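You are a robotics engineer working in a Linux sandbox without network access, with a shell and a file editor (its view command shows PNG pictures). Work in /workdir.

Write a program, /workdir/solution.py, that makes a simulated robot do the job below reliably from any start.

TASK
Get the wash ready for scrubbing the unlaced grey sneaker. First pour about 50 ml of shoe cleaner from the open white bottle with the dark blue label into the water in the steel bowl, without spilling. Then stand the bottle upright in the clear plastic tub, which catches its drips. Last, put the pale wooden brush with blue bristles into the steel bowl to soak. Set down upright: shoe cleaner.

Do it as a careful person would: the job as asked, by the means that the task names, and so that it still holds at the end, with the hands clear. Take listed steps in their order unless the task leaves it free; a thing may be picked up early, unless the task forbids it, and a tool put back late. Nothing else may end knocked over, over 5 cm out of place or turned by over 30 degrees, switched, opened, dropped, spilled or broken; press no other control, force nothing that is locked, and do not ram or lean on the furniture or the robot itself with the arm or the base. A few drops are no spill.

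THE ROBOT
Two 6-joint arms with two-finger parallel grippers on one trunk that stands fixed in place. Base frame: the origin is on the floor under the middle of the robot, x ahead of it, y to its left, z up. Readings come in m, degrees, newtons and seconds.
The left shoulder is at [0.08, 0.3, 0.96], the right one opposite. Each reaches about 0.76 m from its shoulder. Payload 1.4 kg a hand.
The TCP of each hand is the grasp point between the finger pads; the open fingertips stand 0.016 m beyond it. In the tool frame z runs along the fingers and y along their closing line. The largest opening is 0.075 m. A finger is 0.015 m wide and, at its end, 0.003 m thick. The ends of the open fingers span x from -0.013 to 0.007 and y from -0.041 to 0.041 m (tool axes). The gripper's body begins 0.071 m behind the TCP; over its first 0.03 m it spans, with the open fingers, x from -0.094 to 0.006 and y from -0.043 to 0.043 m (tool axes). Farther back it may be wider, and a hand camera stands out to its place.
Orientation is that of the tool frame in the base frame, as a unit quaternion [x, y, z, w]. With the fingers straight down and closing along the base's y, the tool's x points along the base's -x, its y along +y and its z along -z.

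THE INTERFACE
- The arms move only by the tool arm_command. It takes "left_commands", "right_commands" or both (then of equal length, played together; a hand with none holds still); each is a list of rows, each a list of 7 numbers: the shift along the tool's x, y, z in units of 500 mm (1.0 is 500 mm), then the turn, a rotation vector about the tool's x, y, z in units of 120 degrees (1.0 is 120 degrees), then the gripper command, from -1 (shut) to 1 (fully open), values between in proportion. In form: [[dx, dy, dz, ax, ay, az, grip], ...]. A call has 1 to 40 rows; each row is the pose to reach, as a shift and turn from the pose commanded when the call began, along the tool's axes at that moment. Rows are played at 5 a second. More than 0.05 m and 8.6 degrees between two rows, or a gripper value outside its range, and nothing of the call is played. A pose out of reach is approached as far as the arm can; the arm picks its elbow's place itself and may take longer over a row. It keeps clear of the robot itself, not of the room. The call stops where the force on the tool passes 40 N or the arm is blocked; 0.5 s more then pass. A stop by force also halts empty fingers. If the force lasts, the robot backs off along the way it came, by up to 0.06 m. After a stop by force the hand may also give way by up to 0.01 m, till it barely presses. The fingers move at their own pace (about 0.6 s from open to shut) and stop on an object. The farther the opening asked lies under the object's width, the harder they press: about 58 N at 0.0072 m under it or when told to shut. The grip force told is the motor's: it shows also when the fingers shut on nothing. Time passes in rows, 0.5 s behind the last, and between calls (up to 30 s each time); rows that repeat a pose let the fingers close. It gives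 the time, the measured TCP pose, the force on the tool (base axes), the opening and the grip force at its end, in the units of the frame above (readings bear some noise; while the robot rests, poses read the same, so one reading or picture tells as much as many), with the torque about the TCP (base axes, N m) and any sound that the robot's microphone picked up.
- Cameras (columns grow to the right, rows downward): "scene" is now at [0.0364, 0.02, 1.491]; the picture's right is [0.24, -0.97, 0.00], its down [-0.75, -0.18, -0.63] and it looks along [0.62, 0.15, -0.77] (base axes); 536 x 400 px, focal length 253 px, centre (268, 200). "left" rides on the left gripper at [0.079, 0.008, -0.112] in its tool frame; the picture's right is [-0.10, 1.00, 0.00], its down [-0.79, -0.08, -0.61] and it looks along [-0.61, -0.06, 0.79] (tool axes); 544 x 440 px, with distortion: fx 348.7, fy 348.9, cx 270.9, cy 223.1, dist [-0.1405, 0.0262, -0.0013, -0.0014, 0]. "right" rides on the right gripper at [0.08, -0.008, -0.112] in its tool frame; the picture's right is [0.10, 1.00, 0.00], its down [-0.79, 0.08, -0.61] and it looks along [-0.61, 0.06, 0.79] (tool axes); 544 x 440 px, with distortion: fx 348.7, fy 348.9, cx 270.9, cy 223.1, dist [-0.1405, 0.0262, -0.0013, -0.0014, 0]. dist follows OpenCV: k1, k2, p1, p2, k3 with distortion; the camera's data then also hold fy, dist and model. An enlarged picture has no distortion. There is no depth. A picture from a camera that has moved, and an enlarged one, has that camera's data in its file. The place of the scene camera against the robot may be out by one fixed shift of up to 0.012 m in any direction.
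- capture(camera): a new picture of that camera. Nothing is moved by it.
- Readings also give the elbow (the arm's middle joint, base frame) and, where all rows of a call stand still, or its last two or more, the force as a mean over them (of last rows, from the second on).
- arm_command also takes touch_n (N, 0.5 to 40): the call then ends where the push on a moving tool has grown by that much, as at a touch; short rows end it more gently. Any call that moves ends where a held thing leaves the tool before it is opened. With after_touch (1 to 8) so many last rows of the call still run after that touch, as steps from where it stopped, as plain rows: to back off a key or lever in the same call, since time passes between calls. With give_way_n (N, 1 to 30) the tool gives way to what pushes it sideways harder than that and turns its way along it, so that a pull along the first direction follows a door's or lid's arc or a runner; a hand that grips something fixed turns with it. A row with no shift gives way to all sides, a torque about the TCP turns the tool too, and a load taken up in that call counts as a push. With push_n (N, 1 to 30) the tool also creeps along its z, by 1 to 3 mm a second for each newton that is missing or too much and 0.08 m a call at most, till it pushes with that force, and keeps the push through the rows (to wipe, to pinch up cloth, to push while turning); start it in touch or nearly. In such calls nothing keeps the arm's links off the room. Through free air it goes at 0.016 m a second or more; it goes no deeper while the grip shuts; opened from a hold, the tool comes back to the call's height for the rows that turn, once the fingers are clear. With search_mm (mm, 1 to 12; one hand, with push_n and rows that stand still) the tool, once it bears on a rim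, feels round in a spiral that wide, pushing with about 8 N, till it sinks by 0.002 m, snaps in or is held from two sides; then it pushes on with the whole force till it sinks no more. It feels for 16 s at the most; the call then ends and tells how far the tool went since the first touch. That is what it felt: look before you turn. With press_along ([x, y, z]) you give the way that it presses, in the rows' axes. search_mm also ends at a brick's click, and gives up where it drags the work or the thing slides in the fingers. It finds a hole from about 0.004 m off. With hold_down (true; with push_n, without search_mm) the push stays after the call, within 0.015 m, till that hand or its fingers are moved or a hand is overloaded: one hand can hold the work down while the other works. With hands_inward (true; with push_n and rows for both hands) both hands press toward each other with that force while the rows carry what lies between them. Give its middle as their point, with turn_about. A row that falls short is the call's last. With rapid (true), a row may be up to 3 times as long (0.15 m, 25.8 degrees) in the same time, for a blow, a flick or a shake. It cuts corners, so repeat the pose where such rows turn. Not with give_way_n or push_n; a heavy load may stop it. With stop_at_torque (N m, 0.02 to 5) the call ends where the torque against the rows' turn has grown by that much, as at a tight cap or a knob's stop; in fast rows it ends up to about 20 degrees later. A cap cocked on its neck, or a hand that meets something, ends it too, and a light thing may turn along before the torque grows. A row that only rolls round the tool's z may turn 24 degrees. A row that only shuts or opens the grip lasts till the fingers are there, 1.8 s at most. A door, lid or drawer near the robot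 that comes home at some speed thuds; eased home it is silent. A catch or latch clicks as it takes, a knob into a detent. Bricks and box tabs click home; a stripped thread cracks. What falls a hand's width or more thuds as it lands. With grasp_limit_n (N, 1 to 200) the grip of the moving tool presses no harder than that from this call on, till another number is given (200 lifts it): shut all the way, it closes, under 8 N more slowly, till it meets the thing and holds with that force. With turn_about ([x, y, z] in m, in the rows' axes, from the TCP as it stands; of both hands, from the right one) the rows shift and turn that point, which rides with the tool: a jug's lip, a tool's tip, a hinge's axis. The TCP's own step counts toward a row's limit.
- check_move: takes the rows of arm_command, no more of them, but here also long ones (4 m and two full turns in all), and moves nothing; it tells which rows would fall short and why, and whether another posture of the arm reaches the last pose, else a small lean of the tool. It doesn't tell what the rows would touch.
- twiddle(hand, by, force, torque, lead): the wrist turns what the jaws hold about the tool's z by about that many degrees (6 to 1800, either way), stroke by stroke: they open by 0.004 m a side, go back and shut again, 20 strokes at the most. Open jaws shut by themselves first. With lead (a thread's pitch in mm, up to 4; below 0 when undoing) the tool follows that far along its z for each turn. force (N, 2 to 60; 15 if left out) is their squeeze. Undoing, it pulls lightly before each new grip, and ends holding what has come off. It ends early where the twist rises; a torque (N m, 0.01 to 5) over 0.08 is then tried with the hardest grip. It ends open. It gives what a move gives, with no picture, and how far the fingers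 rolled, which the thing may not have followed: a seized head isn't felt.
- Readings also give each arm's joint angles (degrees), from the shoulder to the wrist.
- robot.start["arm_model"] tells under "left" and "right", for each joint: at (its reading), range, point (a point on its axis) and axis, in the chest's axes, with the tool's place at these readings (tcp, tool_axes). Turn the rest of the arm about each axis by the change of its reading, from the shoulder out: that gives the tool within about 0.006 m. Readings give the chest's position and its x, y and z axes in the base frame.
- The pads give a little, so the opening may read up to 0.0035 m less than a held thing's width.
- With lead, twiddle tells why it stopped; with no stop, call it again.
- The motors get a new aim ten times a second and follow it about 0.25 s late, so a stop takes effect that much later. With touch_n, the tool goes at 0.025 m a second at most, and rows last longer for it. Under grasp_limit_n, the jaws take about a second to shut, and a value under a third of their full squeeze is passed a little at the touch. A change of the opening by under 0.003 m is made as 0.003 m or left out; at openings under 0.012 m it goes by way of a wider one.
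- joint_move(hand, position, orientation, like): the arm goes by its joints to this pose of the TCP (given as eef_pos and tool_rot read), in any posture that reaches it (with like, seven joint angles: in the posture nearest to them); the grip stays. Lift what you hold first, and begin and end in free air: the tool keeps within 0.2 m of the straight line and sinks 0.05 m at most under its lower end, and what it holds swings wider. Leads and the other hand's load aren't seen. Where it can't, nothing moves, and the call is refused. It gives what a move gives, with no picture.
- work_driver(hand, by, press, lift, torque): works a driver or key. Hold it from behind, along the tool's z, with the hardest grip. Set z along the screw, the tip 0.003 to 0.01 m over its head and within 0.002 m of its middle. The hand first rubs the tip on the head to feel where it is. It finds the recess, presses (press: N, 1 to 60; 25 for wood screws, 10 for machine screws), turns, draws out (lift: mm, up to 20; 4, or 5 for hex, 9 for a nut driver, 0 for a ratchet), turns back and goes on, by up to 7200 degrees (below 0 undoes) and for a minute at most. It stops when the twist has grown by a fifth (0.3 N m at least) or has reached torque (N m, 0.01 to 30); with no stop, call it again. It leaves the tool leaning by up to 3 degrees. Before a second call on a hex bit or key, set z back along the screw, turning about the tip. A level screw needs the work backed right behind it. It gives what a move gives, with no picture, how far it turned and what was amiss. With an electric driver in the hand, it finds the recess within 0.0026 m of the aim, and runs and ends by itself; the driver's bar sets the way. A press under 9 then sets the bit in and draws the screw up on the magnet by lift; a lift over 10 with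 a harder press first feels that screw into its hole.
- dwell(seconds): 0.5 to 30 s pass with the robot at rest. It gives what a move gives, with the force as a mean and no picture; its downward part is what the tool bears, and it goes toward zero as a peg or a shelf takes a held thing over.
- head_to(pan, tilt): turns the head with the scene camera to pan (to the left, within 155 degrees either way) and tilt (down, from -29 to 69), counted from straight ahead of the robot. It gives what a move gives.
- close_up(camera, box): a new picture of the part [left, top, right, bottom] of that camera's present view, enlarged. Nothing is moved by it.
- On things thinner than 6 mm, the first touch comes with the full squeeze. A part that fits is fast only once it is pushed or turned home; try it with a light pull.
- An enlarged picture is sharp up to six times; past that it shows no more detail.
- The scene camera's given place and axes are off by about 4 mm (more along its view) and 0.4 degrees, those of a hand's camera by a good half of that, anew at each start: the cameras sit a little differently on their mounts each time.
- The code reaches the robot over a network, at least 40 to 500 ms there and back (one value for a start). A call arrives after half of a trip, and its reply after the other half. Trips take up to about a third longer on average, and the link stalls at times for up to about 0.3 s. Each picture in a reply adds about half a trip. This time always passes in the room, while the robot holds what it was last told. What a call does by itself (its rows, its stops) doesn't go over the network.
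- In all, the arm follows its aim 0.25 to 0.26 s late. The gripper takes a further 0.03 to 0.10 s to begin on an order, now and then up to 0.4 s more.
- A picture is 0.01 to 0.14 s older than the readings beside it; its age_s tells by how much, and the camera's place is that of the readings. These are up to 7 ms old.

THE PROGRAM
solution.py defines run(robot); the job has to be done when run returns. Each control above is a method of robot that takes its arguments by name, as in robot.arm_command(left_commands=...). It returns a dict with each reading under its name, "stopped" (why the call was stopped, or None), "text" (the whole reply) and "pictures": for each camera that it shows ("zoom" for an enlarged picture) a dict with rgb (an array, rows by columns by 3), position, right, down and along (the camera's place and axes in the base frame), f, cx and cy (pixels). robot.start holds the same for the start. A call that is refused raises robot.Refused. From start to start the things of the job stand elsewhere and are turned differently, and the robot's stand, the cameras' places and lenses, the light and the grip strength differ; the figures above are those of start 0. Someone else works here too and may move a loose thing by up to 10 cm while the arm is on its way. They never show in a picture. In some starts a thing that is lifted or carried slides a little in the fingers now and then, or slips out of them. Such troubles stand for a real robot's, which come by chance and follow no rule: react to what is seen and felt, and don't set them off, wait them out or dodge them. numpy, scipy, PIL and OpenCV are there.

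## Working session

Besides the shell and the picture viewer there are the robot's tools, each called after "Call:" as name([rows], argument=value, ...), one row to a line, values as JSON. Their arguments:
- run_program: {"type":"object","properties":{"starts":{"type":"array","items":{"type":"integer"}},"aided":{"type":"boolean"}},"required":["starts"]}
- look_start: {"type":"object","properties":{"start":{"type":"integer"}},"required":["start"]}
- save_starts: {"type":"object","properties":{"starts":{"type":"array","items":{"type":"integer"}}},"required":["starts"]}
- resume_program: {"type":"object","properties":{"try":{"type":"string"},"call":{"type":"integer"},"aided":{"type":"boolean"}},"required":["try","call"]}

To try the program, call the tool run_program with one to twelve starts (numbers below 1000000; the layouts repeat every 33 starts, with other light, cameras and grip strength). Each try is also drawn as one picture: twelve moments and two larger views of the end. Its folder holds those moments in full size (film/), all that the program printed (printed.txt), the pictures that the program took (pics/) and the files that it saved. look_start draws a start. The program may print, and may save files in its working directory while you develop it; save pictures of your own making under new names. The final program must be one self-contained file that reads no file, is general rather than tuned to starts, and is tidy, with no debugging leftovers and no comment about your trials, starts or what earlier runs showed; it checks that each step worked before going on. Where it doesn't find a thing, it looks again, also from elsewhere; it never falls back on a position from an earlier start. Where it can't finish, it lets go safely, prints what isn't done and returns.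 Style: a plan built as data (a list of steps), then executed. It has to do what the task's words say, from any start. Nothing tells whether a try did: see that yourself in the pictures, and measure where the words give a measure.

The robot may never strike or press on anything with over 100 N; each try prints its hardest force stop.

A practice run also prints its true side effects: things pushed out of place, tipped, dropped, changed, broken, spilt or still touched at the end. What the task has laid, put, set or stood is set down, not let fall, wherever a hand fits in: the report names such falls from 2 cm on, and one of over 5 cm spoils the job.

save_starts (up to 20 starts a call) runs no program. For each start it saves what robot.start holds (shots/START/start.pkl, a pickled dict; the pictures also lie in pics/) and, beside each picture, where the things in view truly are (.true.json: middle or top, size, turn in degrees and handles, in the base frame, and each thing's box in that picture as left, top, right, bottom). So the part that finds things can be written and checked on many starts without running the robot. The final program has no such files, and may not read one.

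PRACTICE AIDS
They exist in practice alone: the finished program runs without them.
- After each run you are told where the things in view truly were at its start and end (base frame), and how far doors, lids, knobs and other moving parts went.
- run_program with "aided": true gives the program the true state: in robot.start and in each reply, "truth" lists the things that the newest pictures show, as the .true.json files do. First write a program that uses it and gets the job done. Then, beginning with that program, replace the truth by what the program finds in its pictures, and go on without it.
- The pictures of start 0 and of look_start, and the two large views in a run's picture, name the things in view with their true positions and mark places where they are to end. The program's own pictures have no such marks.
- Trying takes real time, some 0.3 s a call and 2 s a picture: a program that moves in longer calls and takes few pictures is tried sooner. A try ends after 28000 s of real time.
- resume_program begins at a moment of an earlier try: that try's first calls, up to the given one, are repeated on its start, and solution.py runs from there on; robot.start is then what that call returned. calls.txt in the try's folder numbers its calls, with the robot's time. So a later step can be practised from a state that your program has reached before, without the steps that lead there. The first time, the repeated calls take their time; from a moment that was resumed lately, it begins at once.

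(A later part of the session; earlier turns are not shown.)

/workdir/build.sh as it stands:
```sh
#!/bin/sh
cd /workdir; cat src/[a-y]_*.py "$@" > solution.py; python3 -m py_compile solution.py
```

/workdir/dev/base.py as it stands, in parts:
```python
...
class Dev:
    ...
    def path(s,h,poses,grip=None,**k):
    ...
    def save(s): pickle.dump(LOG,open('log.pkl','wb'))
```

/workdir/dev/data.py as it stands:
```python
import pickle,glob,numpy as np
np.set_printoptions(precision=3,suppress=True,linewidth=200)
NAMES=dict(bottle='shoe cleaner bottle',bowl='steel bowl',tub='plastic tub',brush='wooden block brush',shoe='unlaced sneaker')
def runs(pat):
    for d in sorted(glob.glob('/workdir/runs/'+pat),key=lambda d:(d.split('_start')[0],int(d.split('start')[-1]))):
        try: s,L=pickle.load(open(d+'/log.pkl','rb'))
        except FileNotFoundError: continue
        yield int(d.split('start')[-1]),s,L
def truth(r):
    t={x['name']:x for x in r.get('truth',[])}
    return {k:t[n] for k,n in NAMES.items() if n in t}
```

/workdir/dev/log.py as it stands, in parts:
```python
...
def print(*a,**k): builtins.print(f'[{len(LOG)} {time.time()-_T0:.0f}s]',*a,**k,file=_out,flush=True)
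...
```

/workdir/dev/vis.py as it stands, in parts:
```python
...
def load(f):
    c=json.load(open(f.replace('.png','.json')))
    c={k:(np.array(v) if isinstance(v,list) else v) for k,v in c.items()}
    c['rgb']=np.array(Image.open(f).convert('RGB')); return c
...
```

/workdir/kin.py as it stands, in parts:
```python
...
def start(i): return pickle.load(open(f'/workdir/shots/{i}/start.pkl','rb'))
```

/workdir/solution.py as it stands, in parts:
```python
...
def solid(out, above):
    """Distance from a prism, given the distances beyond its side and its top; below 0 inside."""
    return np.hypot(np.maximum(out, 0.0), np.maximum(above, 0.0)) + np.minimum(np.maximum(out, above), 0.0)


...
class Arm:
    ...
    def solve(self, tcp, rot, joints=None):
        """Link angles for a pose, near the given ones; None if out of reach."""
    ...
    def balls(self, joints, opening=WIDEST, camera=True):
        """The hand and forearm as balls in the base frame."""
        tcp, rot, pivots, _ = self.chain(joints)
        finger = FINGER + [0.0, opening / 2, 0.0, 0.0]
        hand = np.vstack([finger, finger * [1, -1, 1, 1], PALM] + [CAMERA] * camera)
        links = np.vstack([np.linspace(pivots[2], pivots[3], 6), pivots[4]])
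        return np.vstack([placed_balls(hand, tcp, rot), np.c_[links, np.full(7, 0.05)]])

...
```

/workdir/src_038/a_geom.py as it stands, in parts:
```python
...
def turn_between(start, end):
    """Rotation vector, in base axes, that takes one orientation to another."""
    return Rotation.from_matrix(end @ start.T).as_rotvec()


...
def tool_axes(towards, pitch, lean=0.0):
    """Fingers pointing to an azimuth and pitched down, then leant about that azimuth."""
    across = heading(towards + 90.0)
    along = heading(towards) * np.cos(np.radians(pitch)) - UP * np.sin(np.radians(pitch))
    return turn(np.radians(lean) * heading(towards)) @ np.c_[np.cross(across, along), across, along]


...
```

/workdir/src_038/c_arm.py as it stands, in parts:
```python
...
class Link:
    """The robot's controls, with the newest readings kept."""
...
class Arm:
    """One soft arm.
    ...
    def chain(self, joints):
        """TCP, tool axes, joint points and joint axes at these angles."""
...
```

View /workdir/runs/038_start2001/film.png

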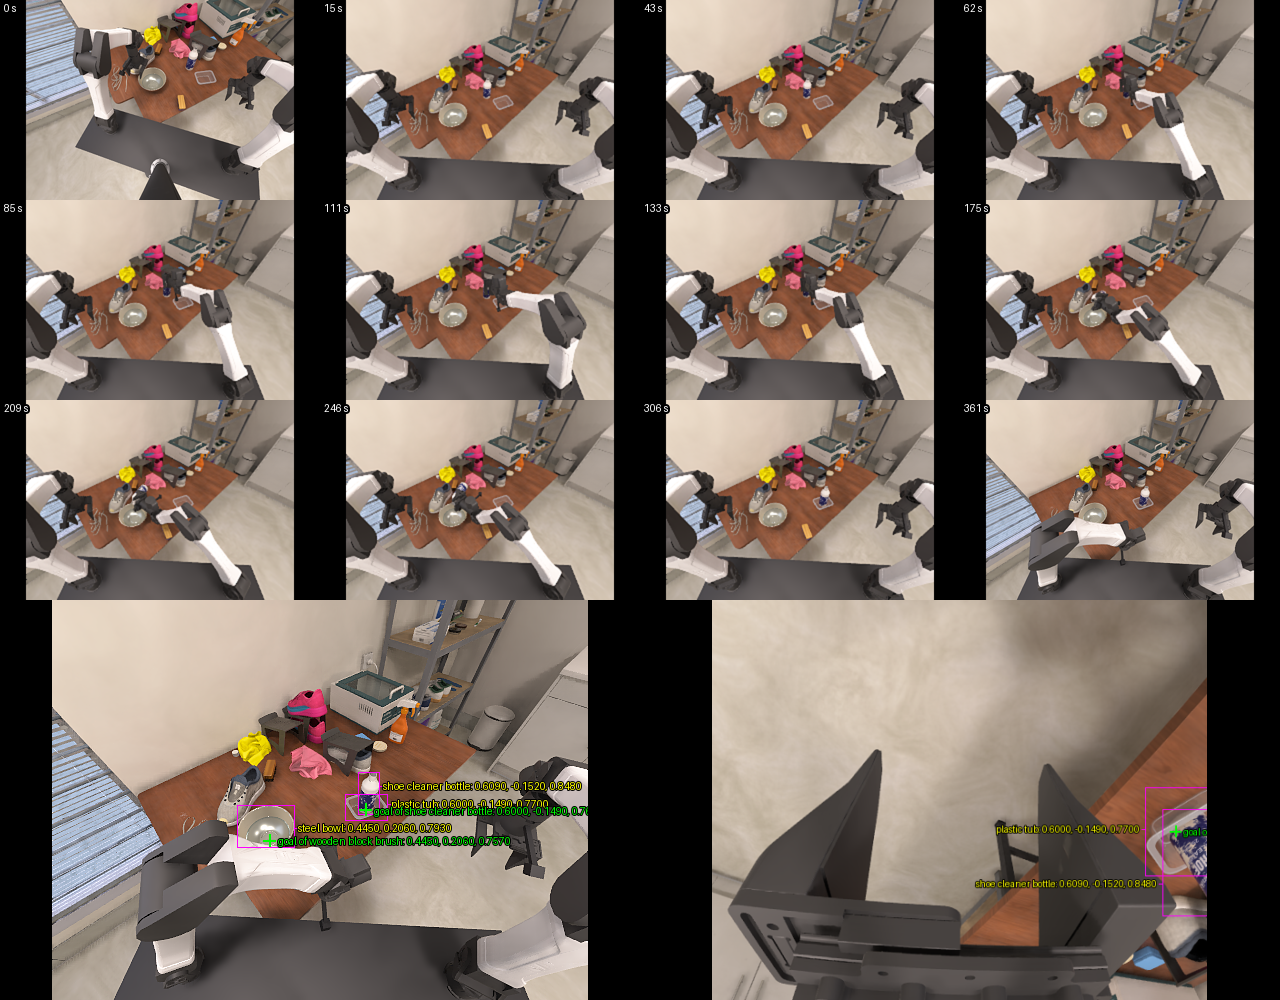

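```bash
cd /workdir && ls dev; cat dev/mt.py; python3 - <<'E'
from PIL import Image
a=Image.open('runs/038_start2001/film/11_361s.png').convert('RGB'); b=Image.open('runs/038_start2001/pics/184_left.png').convert('RGB')
print(a.size,b.size)
m=Image.new('RGB',(a.width+b.width,max(a.height,b.height)))
m.paste(a,(0,0)); m.paste(b,(a.width,0)); m.save('pics/a.png')
E
cat runs/038_start2001/pics/184_left.json | head -40
```

```text
b1.py
b2.py
b3.py
b4.py
b5.py
base.py
c1.py
c10.py
c11.py
c2.py
c3.py
c4.py
c5.py
c6.py
c7.py
c8.py
c9.py
data.py
drop.py
e1.py
e2.py
e3.py
e4.py
e5.py
e6.py
e7.py
elbow.py
f1.py
f2.py
f3.py
f4.py
f5.py
f6.py
g1.py
g2.py
lib.py
log.py
mt.py
nopour.py
p1.py
p2.py
p3.py
p5.py
p6.py
p7.py
r1.py
r10.py
r11.py
r2.py
r3.py
r4.py
r5.py
r6.py
r7.py
r7v.py
r8.py
r9.py
replay.py
sum.sh
v1.py
v10.py
v11.py
v12.py
v2.py
v3.py
v4.py
v5.py
v6.py
v7.py
v8.py
v9.py
vis.py
w1.py
w2.py
w3.py
w4.py
x26.py
x26s.py
import sys,glob
from PIL import Image, ImageDraw
d=sys.argv[1]; fs=[glob.glob(f'/workdir/runs/{d}/pics/{int(n):03d}_*.png')[0] for n in sys.argv[2:]]
W=Image.new('RGB',(335*4,250*((len(fs)+3)//4)))
for j,f in enumerate(fs):
    im=Image.open(f).convert('RGB').resize((335,250)); ImageDraw.Draw(im).text((4,4),f.split('/')[-1],fill=(255,255,0)); W.paste(im,(j%4*335,j//4*250))
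W.save('/workdir/pics/a.png')
(640, 400) (544, 440)
{"position": [0.1556, 0.0145, 0.8755], "right": [-0.2549, 0.9661, 0.0396], "down": [0.0584, -0.0255, 0.9979], "along": [0.9652, 0.2568, -0.0499], "f": 348.7, "cx": 270.9, "cy": 223.1, "fy": 348.9, "dist": [-0.1405, 0.0262, -0.0013, -0.0014, 0], "model": "radial", "age_s": 0.022}
```

View /workdir/pics/a.png

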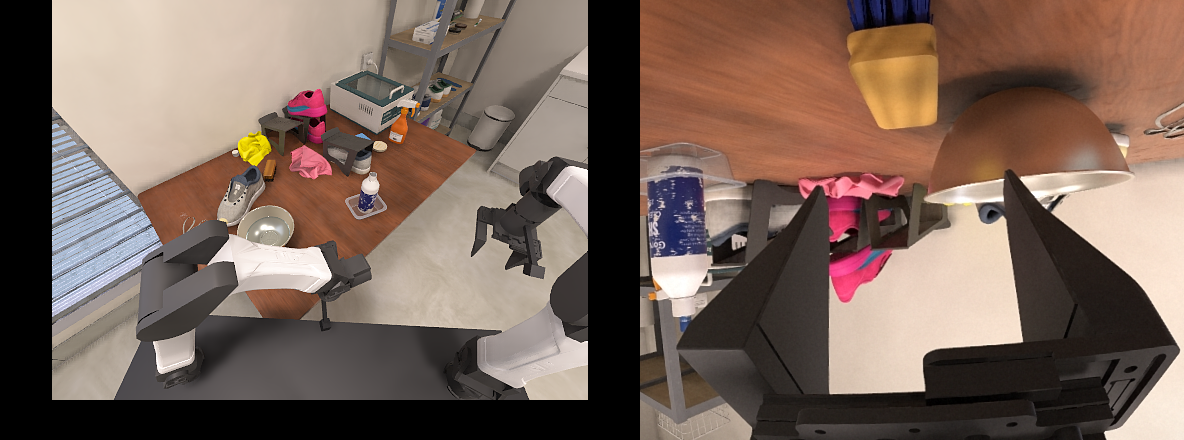

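```bash
cd /workdir && cat dev/replay.py | head -50; cat dev/log.py | head -60; cp solution.py /tmp/final_038.py
cat > dev/s1.py <<'E'


def run(robot):
    print(robot.start["text"])
    for hand in ("left",):
        for name, row in dict(up=[0,0,-0.02,0,0,0,1], fwd=[0,0,0.02,0,0,0,1], x=[0.02,0,0,0,0,0,1], mx=[-0.02,0,0,0,0,0,1], still=[0,0,0,0,0,0,1]).items():
            try:
                print(name, robot.check_move(left_commands=[row])["text"][:600])
            except robot.Refused as r:
                print(name, "refused", r)
E
./build.sh dev/s1.py
```

```text
"""Rebuild a Job as it was before call n of a logged run, serving the logged reply."""
from lib import *
class Fake:
    class Refused(Exception): pass
    def __init__(s,start): s.start=start
def job_at(start,L,n):
    e=L[n-1]; st=e[5]
    job=Job(Fake(start)); job.link.readings=L[n-2][4] if n>1 else start
    for k,(f,y) in st['things'].items(): t=getattr(job,k); t.foot=f; t.yaw=y
    job.eyes.raised=st['raised']
    for a in job.arms:
        s=st['arms'][a.side]; a.offsets=s['offsets'].copy(); a.offset_doubt=s['doubt'].copy(); a.lag=s['lag'].copy(); a.command=s['command']
        if s['hold']: a.hold=Hold(getattr(job,s['hold'][0]),*s['hold'][1:])
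    def call(control,**k):
        assert control==e[1],(control,e[1]); job.link.readings=e[4]; return e[3]
    job.link.call=call
    return job,e
SPY=[]
_fit=fit_edges
def fit_edges(picture,placed,mixes,doubt,*a,**k):
    r=_fit(picture,placed,mixes,doubt,*a,**k); SPY.append((picture,placed(0*r[0]),placed(r[0]),r,doubt)); return r
import lib; lib.fit_edges=fit_edges

import pickle, builtins, time
np.set_printoptions(precision=4,suppress=True,linewidth=200)
LOG=[]; _T0=time.time()
_call=Link.call; _out=open('notes.txt','w')
def print(*a,**k): builtins.print(f'[{len(LOG)} {time.time()-_T0:.0f}s]',*a,**k,file=_out,flush=True)
_JOB=[]; TRUTH={}
NAMES={'shoe cleaner bottle':'bottle','steel bowl':'bowl','plastic tub':'tub','wooden block brush':'brush'}
def _state():
    if not _JOB: return None
    j=_JOB[0]
    return dict(things={k:(None if getattr(j,k).foot is None else getattr(j,k).foot.copy(),getattr(j,k).yaw) for k in NAMES.values()},raised=j.eyes.raised,
        arms={a.side:dict(offsets=a.offsets.copy(),doubt=a.offset_doubt.copy(),lag=a.lag.copy(),command=a.command.copy(),pose=a.pose,hold=a.hold and (NAMES.get(a.hold.thing.name,'brush'),a.hold.foot,a.hold.rot,a.hold.width)) for a in j.arms})
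def _logged(self,control,**k):
    st=_state()
    r=_call(self,control,**k)
    for t in r.get('truth',[]):
        n=NAMES.get(t['name'])
        if n:
            held=_JOB and _JOB[0].carrier(getattr(_JOB[0],n))
            if n in TRUTH and not held and np.linalg.norm(np.subtract(t['centre'],TRUTH[n]['centre']))>0.0025: print('TRUTH moved',n,TRUTH[n]['centre'],t['centre'],t.get('yaw'),t.get('tilt'))
            TRUTH[n]=t
    LOG.append((len(LOG)+1,control,{a:b for a,b in k.items() if 'commands' not in a},{a:b for a,b in r.items() if a!='text'},{a:b for a,b in self.readings.items() if a not in('pictures','text','truth')},st))
    if r['stopped']: print('STOP',r['stopped'])
    return r
Link.call=_logged
_init=Job.__init__
def _jinit(self,robot): _init(self,robot); _JOB.append(self)
Job.__init__=_jinit
def _trace(cls,name,after):
    f=getattr(cls,name)
    def g(self,*a,**k):
        try: r=f(self,*a,**k)
        except Trouble as t: print(name,'raised',t); raise
        after(self,r,*a,**k); return r
    setattr(cls,name,g)
def _held(arm):
    h=arm.hold; n=NAMES.get(h.thing.name,'brush'); f,r=arm.held_pose(arm.joints); c=f+r[:,2]*h.thing.height/2
    s=f'{n} foot {(h.foot*1e3).round(1)} pitch {np.degrees(np.arctan2(-h.rot[2,2],-h.rot[0,2])):.1f} w {arm.read("width")} load {arm.lag[0]:.2f} tilt {np.degrees(np.arccos(min(1,r[2,2]))):.1f}'
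    if n in TRUTH: s+=f' true tilt {TRUTH[n].get("tilt")} est-true {((c-TRUTH[n]["centre"]-_world())*1e3).round(0)}'
    return s
def _world():
    j=_JOB[0]; return at_height(j.tub.foot,0)-at_height(TRUTH['tub']['centre'],0) if 'tub' in TRUTH and j.tub.foot is not None else 0
_trace(Eyes,'sight',lambda s,r,arm,t: print('sight',r,arm.side,t.name,'offs',np.degrees(arm.offsets[:6]).round(1),(arm.offsets[6:]*1e3).round(0),'tcp-foot',((arm.pose[0]-t.foot)*1e3).round(0)))
_trace(Eyes,'sight_held',lambda s,r,arm: print('held',_held(arm)))
_trace(Eyes,'watch',lambda s,r,arm: print('watch',_held(arm)))
_trace(Arm,'unload',lambda s,r,*p: print(' unload err',((s.pose[0]-p[0])*1e3).round(0),'rot',np.degrees(turn_between(p[1],s.pose[1])).round(1),_held(s)))
_trace(Eyes,'survey',lambda s,r,t: r and print('survey changed',[(x.name,x.foot) for x in r]))
_trace(Arm,'move',lambda s,r,*p,**k: print(' move',s.side,'err',((s.pose[0]-p[-1][0])*1e3).round(0),'rot',np.degrees(turn_between(p[-1][1],s.pose[1])).round(1),_held(s) if s.hold else ''))
_trace(Arm,'set_opening',lambda s,r,o: print(' grip',s.side,o,s.read('width'),s.read('gripper_force')))
for _n in('measure','shift','take','pour','stand_in_tub','soak'): _trace(Job,_n,lambda s,r,*a,_n=_n: print('== done',_n))
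_roll=Arm.roll
def _r(self,c,a):
    j=_JOB[0]; print('dip',round(j.deepest,1),round(j.poured,1),'(before)'); _roll(self,c,a)
Arm.roll=_r
_run=run
def run(robot):
    try: _run(robot)
    finally: pickle.dump((robot.start,LOG),open('log.pkl','wb'))
```

Call:
resume_program(try="038_start2001", call=153)

```text
start 2001: the program ran to its end; ended at 359 s after 5 calls; force stops 0; side effects: none; picture: runs/039_start2001/film.png
truly, at the start (base frame, m): shoe cleaner bottle middle [0.689, -0.022, 0.844], turned -32.0 degrees; steel bowl middle [0.445, 0.206, 0.793], turned -130.0 degrees; plastic tub middle [0.6, -0.148, 0.77], turned -64.0 degrees; wooden block brush middle [0.354, -0.025, 0.772], turned 21.0 degrees; shoelace middle [0.43, 0.479, 0.752]; unlaced sneaker middle [0.613, 0.35, 0.814], turned 157.0 degrees; horsehair brush middle [0.791, 0.267, 0.771], turned 1.0 degrees
truly, at the end (base frame, m): shoe cleaner bottle middle [0.609, -0.152, 0.848], turned -38.0 degrees; steel bowl middle [0.445, 0.206, 0.793], turned -130.0 degrees; plastic tub middle [0.6, -0.149, 0.77], turned -65.0 degrees
time: 357.1
left_eef_pos: [0.2911, 0.0345, 0.8594]
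left_tool_rot: [-0.156, 0.898, 0.093, 0.401]
left_force: [-1.3, 0.7, 1.1]
left_wrist_torque: [-0.01, -0.02, 0.0]
left_width: 0.0749
left_gripper_force: 0.1
left_joint angles: [64.8, 21.7, 0.0, 112.9, 42.9, 138.6, 83.4]
left_elbow: [0.11, 0.1939, 1.2052]
left hand out of reach, approached as far as the arm can: row 4 (row 4: the arm would meet the robot's body; short by 0.006 m and 0.0 degrees)
right_eef_pos: [0.2989, -0.4041, 0.9668]
right_tool_rot: [0.185, 0.983, 0.008, -0.003]
right_force: [0.9, -0.3, 0.1]
right_wrist_torque: [-0.03, -0.01, 0.0]
right_width: 0.0749
right_gripper_force: 0.0
right_joint angles: [-23.7, 7.6, 0.0, 99.5, 73.4, 89.2, -2.4]
right_elbow: [0.1111, -0.322, 1.2221]
left joints allow a turn about the tool's z of: [160.0, -30.0]
chest position: [0.0, 0.0002, 0.9601]
chest axes: [[1.0, 0.0, 0.0], [0.0, 1.0, 0.0], [0.0, 0.0, 1.0]]
head pan, tilt: [3.0, 50.1]
up every row is in reach
fwd left hand would fall short: row 1 (row 1: the arm would meet the robot's body; short by 0.01 m and 0.0 degrees; no clear posture reaches the last pose from here; it does with the tool turned by [-10.0, 8.0, -7.0] degrees about the base axes)
x left hand would fall short: row 1 (row 1: the arm would meet the robot's body; short by 0.01 m and 0.0 degrees; no clear posture reaches the last pose from here; it does with the tool turned by [-10.0, 8.0, -7.0] degrees about the base axes)
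mx every row is in reach
still every row is in reach
```

```bash
cd /workdir && cat > dev/s2.py <<'E'


def run(robot):
    import re, pickle
    link = Link(robot); out = []
    for side in ("left", "right"):
        arm = Arm(link, side); sg = 1 if side == "left" else -1
        origin, frame = arm.chain(arm.home)[:2]
        for y, z, pitch, yaw in product((0.0, 0.12, 0.24), (0.78, 0.83, 0.88, 0.94), (85, 60, 40, 20), (0, -35, 35)):
            if side == "right" and (y == 0.12 or yaw): continue
            rot = tool_axes(yaw * sg, pitch)
            xs = np.arange(0.46, 0.16, -0.008)
            rows = [[*map(float, frame.T @ (np.array([x, y * sg, z]) - origin) / 0.5), *map(float, frame.T @ turn_between(frame, rot) / np.radians(120)), 1.0] for x in xs]
            text = robot.check_move(**{f"{side}_commands": rows})["text"]
            out.append((side, y * sg, z, pitch, yaw * sg, xs, text))
    pickle.dump((dict(robot.start, pictures=None), out), open("probe.pkl", "wb"))
    for o in out[:6]: print(o[:5], o[6][:400])
E
./build.sh dev/s2.py
```

```text
(no output)
```

Call:
run_program(starts=[0], aided=true)

```text
start 0: the program ran to its end; ended at 34 s after 176 calls; force stops 0; side effects: none; picture: runs/040_start0/film.png
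truly, at the start (base frame, m): shoe cleaner bottle middle [0.728, 0.037, 0.844], turned -22.0 degrees; steel bowl middle [0.573, 0.153, 0.793], turned 46.0 degrees; plastic tub middle [0.709, -0.17, 0.77], turned 20.0 degrees; wooden block brush middle [0.549, -0.031, 0.772], turned 154.0 degrees; shoelace middle [0.501, 0.479, 0.752]; unlaced sneaker middle [0.684, 0.35, 0.814], turned 157.0 degrees
truly, at the end (base frame, m): shoe cleaner bottle middle [0.728, 0.037, 0.844], turned -22.0 degrees; steel bowl middle [0.573, 0.153, 0.793], turned 46.0 degrees; plastic tub middle [0.709, -0.17, 0.77], turned 20.0 degrees; wooden block brush middle [0.549, -0.031, 0.772], turned 154.0 degrees; shoelace middle [0.501, 0.479, 0.752]; unlaced sneaker middle [0.684, 0.35, 0.814], turned 157.0 degrees
('left', 0.0, 0.78, 85, 0) left hand would fall short: row 37, 38 (row 37: the arm would meet the robot's body; short by 0.006 m and 0.0 degrees; no clear posture reaches the last pose from here)
('left', 0.0, 0.78, 85, -35) left hand would fall short: row 33, 34, 35, 36, 37, 38 (row 33: the arm would meet the robot's body; short by 0.006 m and 0.0 degrees; no clear posture reaches the last pose from here)
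('left', 0.0, 0.78, 85, 35) left hand would fall short: row 33, 34, 35, 36, 37, 38 (row 33: the arm would meet the robot's body; short by 0.005 m and 0.0 degrees; no clear posture reaches the last pose from here)
('left', 0.0, 0.78, 60, 0) left hand would fall short: row 20, 21, 22, 23, 24, 25, 26, 27, 28, 29, 30, 31, 32, 33, 34, 35, 36, 37, 38 (row 20: the arm would meet the robot's body; short by 0.006 m and 0.0 degrees; no clear posture reaches the last pose from here)
('left', 0.0, 0.78, 60, -35) left hand would fall short: row 23, 24, 25, 26, 27, 28, 29, 30, 31, 32, 33, 34, 35, 36, 37, 38 (row 23: the arm would meet the robot's body; short by 0.003 m and 0.0 degrees; no clear posture reaches the last pose from here)
('left', 0.0, 0.78, 60, 35) left hand would fall short: row 22, 23, 24, 25, 26, 27, 28, 29, 30, 31, 32, 33, 34, 35, 36, 37, 38 (row 22: the arm would meet the robot's body; short by 0.005 m and 0.0 degrees; no clear posture reaches the last pose from here)
```

```bash
cd /workdir && ./build.sh && cat dev/lib.py | head -20; cat > dev/s3.py <<'E'
import sys,re,pickle
sys.path.insert(0,'/workdir')
from solution import *
np.set_printoptions(precision=3,suppress=True,linewidth=200)
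start,out=pickle.load(open('/workdir/runs/040_start0/probe.pkl','rb'))
class R: pass
r=R(); r.start=start
link=Link(r); arms={s:Arm(link,s) for s in('left','right')}
D=[]
for side,y,z,pitch,yaw,xs,text in out:
    m=re.search(r'\(row (\d+): (.*?); short by ([\d.]+)',text)
    if not m: print(side,y,z,pitch,yaw,'all ok'); continue
    k=int(m[1])-1; x=xs[k]+float(m[3]); arm=arms[side]
    j=arm.solve(np.array([x,y,z]),tool_axes(yaw,pitch))
    if j is None: print(side,y,z,pitch,yaw,k,m[2],'x',round(x,3),'no ik'); continue
    B=arm.balls(j); i=np.argmin(B[:,0]-B[:,3])
    print(side,y,z,pitch,yaw,k,m[2][-20:],'x',round(x,3),'camera',B[-8,:3],'wrist',B[-1,:3],'elbow',np.degrees(j[2]).round())
    if 'body' in m[2] and k>0: D.append((side,j))
pickle.dump(D,open('/tmp/D.pkl','wb'))
E
python dev/s3.py | awk 'NR%2==1' | cut -c1-150 | head -90
```

```text
import sys; sys.path.insert(0,'/workdir/dev')
from data import *
import glob as _g
exec(''.join(open(f).read() for f in sorted(_g.glob('/workdir/src/[a-y]_*.py'))))
from PIL import Image
def overlay(data,pic,edges,fits=None,S=1):
    im=cv2.resize(np.array(data['rgb']),None,fx=S,fy=S,interpolation=cv2.INTER_CUBIC)
    uv=pic.project(edges[:,0])
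    for j,(u,v) in enumerate(uv):
        if abs(u)<3000 and abs(v)<3000: cv2.circle(im,(int(round((u+.5)*S-.5)),int(round((v+.5)*S-.5))),1,(0,255,0) if fits is None or fits[j] else (255,0,0),-1)
    return im
def sheet(ims,cols,scale=1.0,out='/workdir/pics/a.png'):
    ims=[cv2.resize(i,None,fx=scale,fy=scale,interpolation=cv2.INTER_AREA) for i in ims]
    h=max(i.shape[0] for i in ims); w=max(i.shape[1] for i in ims); W=np.zeros((h*((len(ims)+cols-1)//cols),w*cols,3),np.uint8)
    for j,i in enumerate(ims): W[j//cols*h:j//cols*h+i.shape[0],j%cols*w:j%cols*w+i.shape[1]]=i
    Image.fromarray(W).save(out)
def shrink(d,k):
    im=cv2.resize(np.array(d['rgb']),None,fx=k,fy=k,interpolation=cv2.INTER_AREA); kx,ky=im.shape[1]/np.shape(d['rgb'])[1],im.shape[0]/np.shape(d['rgb'])[0]
    return dict(d,rgb=im,f=d['f']*kx,fy=d['f']*ky,cx=(d['cx']+.5)*kx-.5,cy=(d['cy']+.5)*ky-.5)
left 0.0 0.78 85 0 36 eet the robot's body x 0.178 camera [0.08  0.    0.894] wrist [ 0.225 -0.035  0.951] elbow 118.0
left 0.0 0.78 85 35 32 eet the robot's body x 0.209 camera [ 0.128 -0.056  0.894] wrist [ 0.254 -0.017  0.949] elbow 118.0
left 0.0 0.78 60 -35 22 eet the robot's body x 0.287 camera [0.175 0.079 0.842] wrist [ 0.27  -0.003  0.965] elbow 127.0
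left 0.0 0.78 40 0 18 eet the robot's body x 0.324 camera [0.174 0.    0.791] wrist [ 0.241 -0.03   0.94 ] elbow 126.0
left 0.0 0.78 40 35 20 eet the robot's body x 0.305 camera [ 0.182 -0.086  0.791] wrist [ 0.24  -0.092  0.912] elbow 96.0
left 0.0 0.78 20 -35 20 the arm would meet the robot's body x 0.306 no ik
left 0.0 0.83 85 0 37 eet the robot's body x 0.174 camera [0.076 0.    0.944] wrist [ 0.22  -0.036  1.001] elbow 114.0
left 0.0 0.83 85 35 33 eet the robot's body x 0.201 camera [ 0.12  -0.056  0.944] wrist [ 0.245 -0.017  0.999] elbow 115.0
left 0.0 0.83 60 -35 32 eet the robot's body x 0.215 camera [0.103 0.079 0.892] wrist [ 0.192 -0.007  1.013] elbow 132.0
left 0.0 0.83 40 0 18 eet the robot's body x 0.324 camera [0.174 0.    0.841] wrist [ 0.241 -0.03   0.99 ] elbow 124.0
left 0.0 0.83 40 35 20 eet the robot's body x 0.306 camera [ 0.183 -0.086  0.841] wrist [ 0.241 -0.092  0.962] elbow 93.0
left 0.0 0.83 20 -35 22 the arm would meet the robot's body x 0.295 no ik
left 0.0 0.88 85 0 0 joint 4 at its end (1 is at the shoulder) x 0.47 no ik
left 0.0 0.88 85 35 all ok
left 0.0 0.88 60 -35 all ok
left 0.0 0.88 40 0 all ok
left 0.0 0.88 40 35 28 joint 6 at its end (1 is at the shoulder) x 0.243 no ik
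left 0.0 0.88 20 -35 22 the arm would meet the robot's body x 0.295 no ik
left 0.0 0.94 85 0 0 joint 4 at its end (1 is at the shoulder) x 0.511 no ik
left 0.0 0.94 85 35 0 joint 4 at its end (1 is at the shoulder) x 0.503 no ik
left 0.0 0.94 60 -35 all ok
left 0.0 0.94 40 0 all ok
left 0.0 0.94 40 35 28 joint 4, 6 at its end (1 is at the shoulder) x 0.243 no ik
left 0.0 0.94 20 -35 all ok
left 0.12 0.78 85 0 36 eet the robot's body x 0.177 camera [0.079 0.12  0.894] wrist [0.231 0.089 0.952] elbow 144.0
left 0.12 0.78 85 35 32 eet the robot's body x 0.209 camera [0.128 0.064 0.894] wrist [0.262 0.11  0.95 ] elbow 142.0
left 0.12 0.78 60 -35 22 eet the robot's body x 0.287 camera [0.175 0.199 0.842] wrist [0.277 0.124 0.966] elbow 150.0
left 0.12 0.78 40 0 18 the arm would meet the robot's body x 0.324 no ik
left 0.12 0.78 40 35 20 eet the robot's body x 0.305 camera [0.182 0.034 0.791] wrist [0.246 0.031 0.92 ] elbow 131.0
left 0.12 0.78 20 -35 9 joint 4 at its end (1 is at the shoulder) x 0.397 no ik
left 0.12 0.83 85 0 37 eet the robot's body x 0.173 camera [0.075 0.12  0.944] wrist [0.227 0.089 1.002] elbow 140.0
left 0.12 0.83 85 35 33 eet the robot's body x 0.201 camera [0.12  0.064 0.944] wrist [0.253 0.109 1.   ] elbow 139.0
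left 0.12 0.83 60 -35 31 the arm would meet the robot's body x 0.215 no ik
left 0.12 0.83 40 0 18 eet the robot's body x 0.324 camera [0.174 0.12  0.841] wrist [0.246 0.097 0.995] elbow 151.0
left 0.12 0.83 40 35 20 eet the robot's body x 0.306 camera [0.183 0.034 0.841] wrist [0.247 0.031 0.971] elbow 128.0
left 0.12 0.83 20 -35 19 joint 3, 4 at its end (1 is at the shoulder) x 0.317 no ik
left 0.12 0.88 85 0 all ok
left 0.12 0.88 85 35 all ok
left 0.12 0.88 60 -35 all ok
left 0.12 0.88 40 0 all ok
left 0.12 0.88 40 35 32 joint 6 at its end (1 is at the shoulder) x 0.209 no ik
left 0.12 0.88 20 -35 21 joint 3 at its end (1 is at the shoulder) x 0.301 no ik
left 0.12 0.94 85 0 all ok
left 0.12 0.94 85 35 all ok
left 0.12 0.94 60 -35 all ok
left 0.12 0.94 40 0 all ok
left 0.12 0.94 40 35 32 joint 6 at its end (1 is at the shoulder) x 0.209 no ik
left 0.12 0.94 20 -35 33 the arm would meet the robot's body x 0.205 no ik
left 0.24 0.78 85 0 33 the arm would meet the robot's body x 0.206 no ik
left 0.24 0.78 85 35 32 the arm would meet the robot's body x 0.209 no ik
left 0.24 0.78 60 -35 22 the arm would meet the robot's body x 0.287 no ik
left 0.24 0.78 40 0 18 the arm would meet the robot's body x 0.324 no ik
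left 0.24 0.78 40 35 20 the arm would meet the robot's body x 0.305 no ik
left 0.24 0.78 20 -35 10 joint 4 at its end (1 is at the shoulder) x 0.387 no ik
left 0.24 0.83 85 0 30 eet the robot's body x 0.223 camera [0.125 0.24  0.944] wrist [0.29  0.228 1.003] elbow 146.0
left 0.24 0.83 85 35 33 eet the robot's body x 0.201 camera [0.12  0.184 0.944] wrist [0.263 0.247 1.002] elbow 152.0
left 0.24 0.83 60 -35 30 the arm would meet the robot's body x 0.226 no ik
left 0.24 0.83 40 0 18 the arm would meet the robot's body x 0.324 no ik
left 0.24 0.83 40 35 20 the arm would meet the robot's body x 0.306 no ik
left 0.24 0.83 20 -35 15 joint 3 at its end (1 is at the shoulder) x 0.344 no ik
left 0.24 0.88 85 0 32 eet the robot's body x 0.209 camera [0.111 0.24  0.994] wrist [0.276 0.228 1.053] elbow 141.0
left 0.24 0.88 85 35 37 eet the robot's body x 0.171 camera [0.09  0.184 0.994] wrist [0.233 0.245 1.052] elbow 148.0
left 0.24 0.88 60 -35 28 the arm would meet the robot's body x 0.239 no ik
left 0.24 0.88 40 0 26 the arm would meet the robot's body x 0.26 no ik
left 0.24 0.88 40 35 36 the arm would meet the robot's body x 0.178 no ik
left 0.24 0.88 20 -35 18 joint 3 at its end (1 is at the shoulder) x 0.324 no ik
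left 0.24 0.94 85 0 all ok
left 0.24 0.94 85 35 all ok
left 0.24 0.94 60 -35 31 eet the robot's body x 0.222 camera [0.11  0.319 1.002] wrist [0.219 0.257 1.125] elbow 142.0
left 0.24 0.94 40 0 24 the arm would meet the robot's body x 0.277 no ik
left 0.24 0.94 40 35 35 eet the robot's body x 0.184 camera [0.061 0.154 0.951] wrist [0.116 0.148 1.069] elbow 141.0
left 0.24 0.94 20 -35 29 the arm would meet the robot's body x 0.236 no ik
right -0.0 0.78 85 0 36 eet the robot's body x 0.178 camera [ 0.08  -0.     0.894] wrist [0.225 0.035 0.951] elbow 118.0
right -0.0 0.78 40 0 18 eet the robot's body x 0.324 camera [ 0.174 -0.     0.791] wrist [0.241 0.03  0.94 ] elbow 126.0
right -0.0 0.83 85 0 37 eet the robot's body x 0.174 camera [ 0.076 -0.     0.944] wrist [0.22  0.036 1.001] elbow 114.0
right -0.0 0.83 40 0 18 eet the robot's body x 0.324 camera [ 0.174 -0.     0.841] wrist [0.241 0.03  0.99 ] elbow 124.0
right -0.0 0.88 85 0 0 joint 4 at its end (1 is at the shoulder) x 0.472 no ik
right -0.0 0.88 40 0 all ok
right -0.0 0.94 85 0 0 joint 4 at its end (1 is at the shoulder) x 0.513 no ik
right -0.0 0.94 40 0 all ok
right -0.24 0.78 85 0 33 the arm would meet the robot's body x 0.206 no ik
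right -0.24 0.78 40 0 18 the arm would meet the robot's body x 0.324 no ik
right -0.24 0.83 85 0 31 eet the robot's body x 0.222 camera [ 0.124 -0.24   0.944] wrist [ 0.289 -0.228  1.003] elbow 146.0
right -0.24 0.83 40 0 18 the arm would meet the robot's body x 0.324 no ik
right -0.24 0.88 85 0 32 eet the robot's body x 0.208 camera [ 0.11  -0.24   0.994] wrist [ 0.275 -0.227  1.053] elbow 141.0
right -0.24 0.88 40 0 26 the arm would meet the robot's body x 0.26 no ik
right -0.24 0.94 85 0 all ok
right -0.24 0.94 40 0 24 the arm would meet the robot's body x 0.277 no ik
```

```bash
cd /workdir && cat > dev/s4.py <<'E'
import sys,re,pickle
sys.path.insert(0,'/workdir')
from solution import *
np.set_printoptions(precision=3,suppress=True,linewidth=200)
start,out=pickle.load(open('/workdir/runs/040_start0/probe.pkl','rb'))
class R: pass
r=R(); r.start=start
link=Link(r); arms={s:Arm(link,s) for s in('left','right')}
print(arms['left'].pivots)
D=pickle.load(open('/tmp/D.pkl','rb'))
def gaps(F,T,Rr,H):
    G=[]
    for side,j in D:
        a=arms[side]; B=a.balls(j)
        deck=(solid(B[:,0]-F,B[:,2]-T)-B[:,3]).min()
        sh=(solid(np.hypot(B[:,0]-a.base[0],B[:,1]-a.base[1])-Rr,B[:,2]-H)-B[:,3]).min()
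        G.append((deck,sh))
    return np.array(G)
best=[]
for F,T,Rr,H in product((0.14,0.15,0.155,0.16),(0.85,0.86,0.87,0.88),(0.05,0.06,0.07),(1.0,1.05)):
    g=gaps(F,T,Rr,H).min(1); best.append((np.abs(g).mean(),g.max(),g.min(),F,T,Rr,H))
for b in sorted(best)[:8]: print(np.array(b))
b=sorted(best)[0]; G=gaps(*b[3:])
for (side,j),g in zip(D,G):
    if g.min()>0.006: print(side,arms[side].chain(j)[0],g)
print(len(D))
E
python dev/s4.py; sed -n 1,60p dev/p7.py
```

```text
[[0.06  0.3   0.919]
 [0.08  0.3   0.96 ]
 [0.198 0.3   1.196]
 [0.441 0.3   1.127]
 [0.48  0.3   1.053]
 [0.441 0.299 1.018]]
[ 0.005  0.01  -0.02   0.155  0.87   0.06   1.   ]
[ 0.005  0.01  -0.029  0.155  0.87   0.06   1.05 ]
[ 0.005  0.016 -0.019  0.155  0.87   0.05   1.   ]
[ 0.005  0.016 -0.019  0.155  0.87   0.05   1.05 ]
[ 0.005  0.007 -0.02   0.16   0.87   0.06   1.   ]
[ 0.005  0.008 -0.02   0.155  0.88   0.06   1.   ]
[ 0.005  0.007 -0.029  0.16   0.87   0.06   1.05 ]
[ 0.005  0.008 -0.029  0.155  0.88   0.06   1.05 ]
left [0.297 0.    0.78 ] [0.008 0.158]
left [0.333 0.    0.78 ] [0.01  0.125]
left [0.306 0.    0.83 ] [0.006 0.158]
left [0.173 0.    0.94 ] [0.007 0.158]
left [0.297 0.12  0.78 ] [0.008 0.128]
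left [0.306 0.12  0.83 ] [0.006 0.135]
left [0.303 0.12  0.83 ] [0.007 0.145]
left [0.303 0.12  0.88 ] [0.007 0.149]
left [0.297 0.24  0.78 ] [0.008 0.072]
left [0.223 0.24  0.83 ] [0.05  0.006]
left [0.262 0.24  0.88 ] [0.05  0.006]
right [ 0.333 -0.     0.78 ] [0.01  0.126]
right [ 0.173 -0.     0.94 ] [0.007 0.158]
66
from p5 import *
rng=np.random.default_rng(int(sys.argv[1]))
def carry(arm,goal,O):
    p=arm.pose; poses=carrying_poses(arm,goal,O)
    if poses is None: return ' NONE'
    g=gap_along(arm,[p]+poses,O,arm.hold); put(arm,arm.solve(*goal)); return f' {g*1e3:.0f}'
for i in range(int(sys.argv[1]),33,2):
    t0=time.time(); L,R,th=world(i); B,W,T,C=[th[k] for k in('bottle','bowl','tub','brush')]; O=[W,T,C]; s=f'{i:2d}'
    g=body_grasp(R,B,O)
    if not g:
        n=neck_grasp([L,R],B,O); arm=n.arm; p=grasp_pose(n,B); put(arm,arm.solve(*p)); arm.hold=hold_at(arm.pose,B,n.width)
        up=in_the_open(arm,O,0.025); put(arm,arm.solve(*up)); s+=f' neck {desc(n)} lift {((up[0]-p[0])*1e3).round(0)}'
        bare=np.ones(GRID.shape[:2],bool); bare[GRID[...,0]>0.78]=False; bare[GRID[...,0]<0.35]=False; moved=copy(B)
        for place in sorted(free_places(bare,B,O),key=lambda q: apart(q,B.foot)+3*max(0,apart(q,R.base)-0.68))[:80]:
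            poses=set_down_poses(arm,arm.hold,place,O,over=0.025)
            if poses:
                moved.foot=place
                if body_grasp(R,moved,O): break
        else: print(s,'no place'); continue
        s+=carry(arm,poses[0],O); arm.hold=None; B.foot=place; g=body_grasp(R,B,O)
    p=grasp_pose(g,B); put(R,R.solve(*p)); R.hold=hold_at(R.pose,B,0.061); up=in_the_open(R,O,0.025); put(R,R.solve(*up))
    s+=f' | body lift {((up[0]-p[0])*1e3).round(0)} to bowl'; pp=pouring_poses(R,R.hold,W,O); s+=carry(R,pp[0],O)
    tp=tub_poses(R,R.hold,T,O); s+=' to tub'+(carry(R,tp[0],O) if tp else ' -'); R.hold=None
    B.foot=T.foot.copy(); O=[W,T,B]; b=brush_grasp([L,R],C,O,W)
    if b:
        arm=b.arm; p=grasp_pose(b,C); put(arm,arm.solve(*p)); arm.hold=hold_at(arm.pose,C,0.041); up=in_the_open(arm,O,0.025); put(arm,arm.solve(*up))
        s+=f' | brush {desc(b)} lift {((up[0]-p[0])*1e3).round(0)}'+carry(arm,soaking_poses(arm,arm.hold,W,O)[0],O)
    else: s+=' | brush shift'
    print(s,f'{time.time()-t0:.0f}s',flush=True)
```

```bash
cd /workdir && cat > dev/s5.py <<'E'


def run(robot):
    r = robot.start
    p, q, like = np.array(r["left_eef_pos"]), r["left_tool_rot"], r["left_joint angles"]
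    for d in ([0, 0, 0], [0, 0, 0.005], [0.005, 0, 0], [0, 0, 0.01], [0, 0, 0.02], [0.02, 0, 0.02], [0, 0, 0.04]):
        try:
            r = robot.joint_move(hand="left", position=list(map(float, p + d)), orientation=q, like=like)
            print(d, "ok", r["stopped"], r["left_eef_pos"], r["time"]); break
        except robot.Refused as e:
            print(d, "refused", e)
E
./build.sh dev/s5.py
```

```text
(no output)
```

Call:
resume_program(try="038_start2001", call=153)

```text
start 2001: the program ran to its end; ended at 358 s after 1 calls; force stops 0; side effects: none; picture: runs/041_start2001/film.png
truly, at the start (base frame, m): shoe cleaner bottle middle [0.689, -0.022, 0.844], turned -32.0 degrees; steel bowl middle [0.445, 0.206, 0.793], turned -130.0 degrees; plastic tub middle [0.6, -0.148, 0.77], turned -64.0 degrees; wooden block brush middle [0.354, -0.025, 0.772], turned 21.0 degrees; shoelace middle [0.43, 0.479, 0.752]; unlaced sneaker middle [0.613, 0.35, 0.814], turned 157.0 degrees; horsehair brush middle [0.791, 0.267, 0.771], turned 1.0 degrees
truly, at the end (base frame, m): shoe cleaner bottle middle [0.609, -0.152, 0.848], turned -38.0 degrees; steel bowl middle [0.445, 0.206, 0.793], turned -130.0 degrees; plastic tub middle [0.6, -0.149, 0.77], turned -65.0 degrees; wooden block brush middle [0.348, 0.07, 0.772], turned 18.0 degrees
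[0, 0, 0] ok None [0.291, 0.0342, 0.8596] 358.2
```

```bash
cd /workdir && python3 - <<'E'
import pickle,glob,collections
fs=sorted(glob.glob('runs/*/log.pkl'))
print(len(fs),fs[-1])
for f in fs[-45:]:
    try: start,L=pickle.load(open(f,'rb'))
    except Exception as e: print(f,e); continue
    for e in L:
        for k,v in e[3].items():
            if 'reach' in k or 'short' in k: print(f,e[0],k,str(v)[:160])
E
cat dev/p5.py | head -40
```

```text
78 runs/025_start32/log.pkl
runs/020_start0/log.pkl 167 left hand out of reach, approached as far as the arm can row 4 (row 4: the arm would meet the robot's body; short by 0.022 m and 0.0 degrees)
runs/020_start0/log.pkl 169 left hand out of reach, approached as far as the arm can row 3 (row 3: the arm would meet the robot's body; short by 0.003 m and 0.0 degrees)
runs/020_start0/log.pkl 170 left hand out of reach, approached as far as the arm can row 4 (row 4: the arm would meet the robot's body; short by 0.012 m and 0.0 degrees)
runs/020_start0/log.pkl 171 left hand out of reach, approached as far as the arm can row 3 (row 3: the arm would meet the robot's body; short by 0.003 m and 0.0 degrees)
runs/020_start0/log.pkl 172 left hand out of reach, approached as far as the arm can row 5 (row 5: the arm would meet the robot's body; short by 0.007 m and 0.0 degrees)
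runs/020_start0/log.pkl 174 left hand out of reach, approached as far as the arm can row 5 (row 5: the arm would meet the robot's body; short by 0.006 m and 1.0 degrees)
runs/020_start0/log.pkl 175 left hand out of reach, approached as far as the arm can row 1 (row 1: the arm would meet the robot's body; short by 0.02 m and 4.0 degrees)
runs/020_start0/log.pkl 176 left hand out of reach, approached as far as the arm can row 1 (row 1: the arm would meet the robot's body; short by 0.031 m and 6.0 degrees)
runs/020_start0/log.pkl 177 left hand out of reach, approached as far as the arm can row 1 (row 1: the arm would meet the robot's body; short by 0.039 m and 6.0 degrees)
runs/020_start0/log.pkl 186 left hand out of reach, approached as far as the arm can row 5 (row 5: the arm would meet the robot's body; short by 0.039 m and 2.0 degrees)
runs/020_start0/log.pkl 191 left hand out of reach, approached as far as the arm can row 1 (row 1: the arm would meet the robot's body; short by 0.042 m and 2.0 degrees)
runs/020_start0/log.pkl 196 left hand out of reach, approached as far as the arm can row 1 (row 1: the arm would meet the robot's body; short by 0.04 m and 4.0 degrees)
runs/020_start0/log.pkl 198 left hand out of reach, approached as far as the arm can row 1 (row 1: the arm would meet the robot's body; short by 0.04 m and 5.0 degrees)
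runs/020_start0/log.pkl 199 left hand out of reach, approached as far as the arm can row 1 (row 1: the arm would meet the robot's body; short by 0.043 m and 3.0 degrees)
runs/020_start0/log.pkl 204 left hand out of reach, approached as far as the arm can row 7 (row 7: the arm is stretched; short by 0.04 m and 3.0 degrees)
from p1 import *
def put(arm,joints):
    a=np.zeros(7); a[JOINTS]=np.degrees(joints); arm.link.readings=dict(arm.link.readings,**{f'{arm.side}_joint angles':a})
def thing_gap(t,others):
    b=placed_balls(t.balls,t.foot,yawed(t.yaw)); return min((o.distance(b[:,:3])-b[:,3]).min() for o in others)
def held_gaps(arm,poses,others):
    path=arm.path_through(poses,step=0.004)
    if path is None: return None
    return np.array([min((o.distance(b[:,:3])-b[:,3]).min() for o in others) for b in [placed_balls(arm.hold.thing.balls,*arm.held_pose(j)) for j in path]])
if __name__=='__main__':
  rng=np.random.default_rng(int(sys.argv[1])); n=0
  for i in range(33):
   for rep in range(2):
    L,R,th=world(i); B,W,T,C=[th[k] for k in('bottle','bowl','tub','brush')]; B.foot=T.foot.copy(); O=[W,T,B]; f0=C.foot.copy(); y0=C.yaw
    for _ in range(3000):
        C.foot=f0+rng.uniform(0.03,0.1)*heading(rng.uniform(0,360)); C.yaw=y0+rng.uniform(-20,20)
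        g0=thing_gap(C,O)
        if 0.001<g0 and apart(C.foot,W.foot)<0.15: break
    else: continue
    t0=time.time(); s=f'{i} gap0 {g0*1e3:.0f} d {apart(C.foot,W.foot):.3f}'
    g=brush_grasp([L,R],C,O,W); direct=g is not None
    g=g or brush_grasp([L,R],C,O)
    if g is None: print(s,'NO GRASP'); continue
    arm=g.arm; p=grasp_pose(g,C); put(arm,arm.solve(*p)); arm.hold=hold_at(arm.pose,C,0.041)
    up=in_the_open(arm,O,0.025); G1=held_gaps(arm,[p,up],O); put(arm,arm.solve(*up))
    s+=f' {desc(g)} {"direct" if direct else "shift"} lift {((up[0]-p[0])*1e3).round(0)} min {G1.min()*1e3:.0f} end {G1[-1]*1e3:.0f}'
    if direct:
        goal=soaking_poses(arm,arm.hold,W,O)[0]; poses=carrying_poses(arm,goal,O)
        s+=' carry '+('NONE' if poses is None else f'{held_gaps(arm,[up]+poses,O).min()*1e3:.0f} all {gap_along(arm,[up]+poses,O,arm.hold)*1e3:.0f}')
    print(s,f'{time.time()-t0:.0f}s',flush=True)
```

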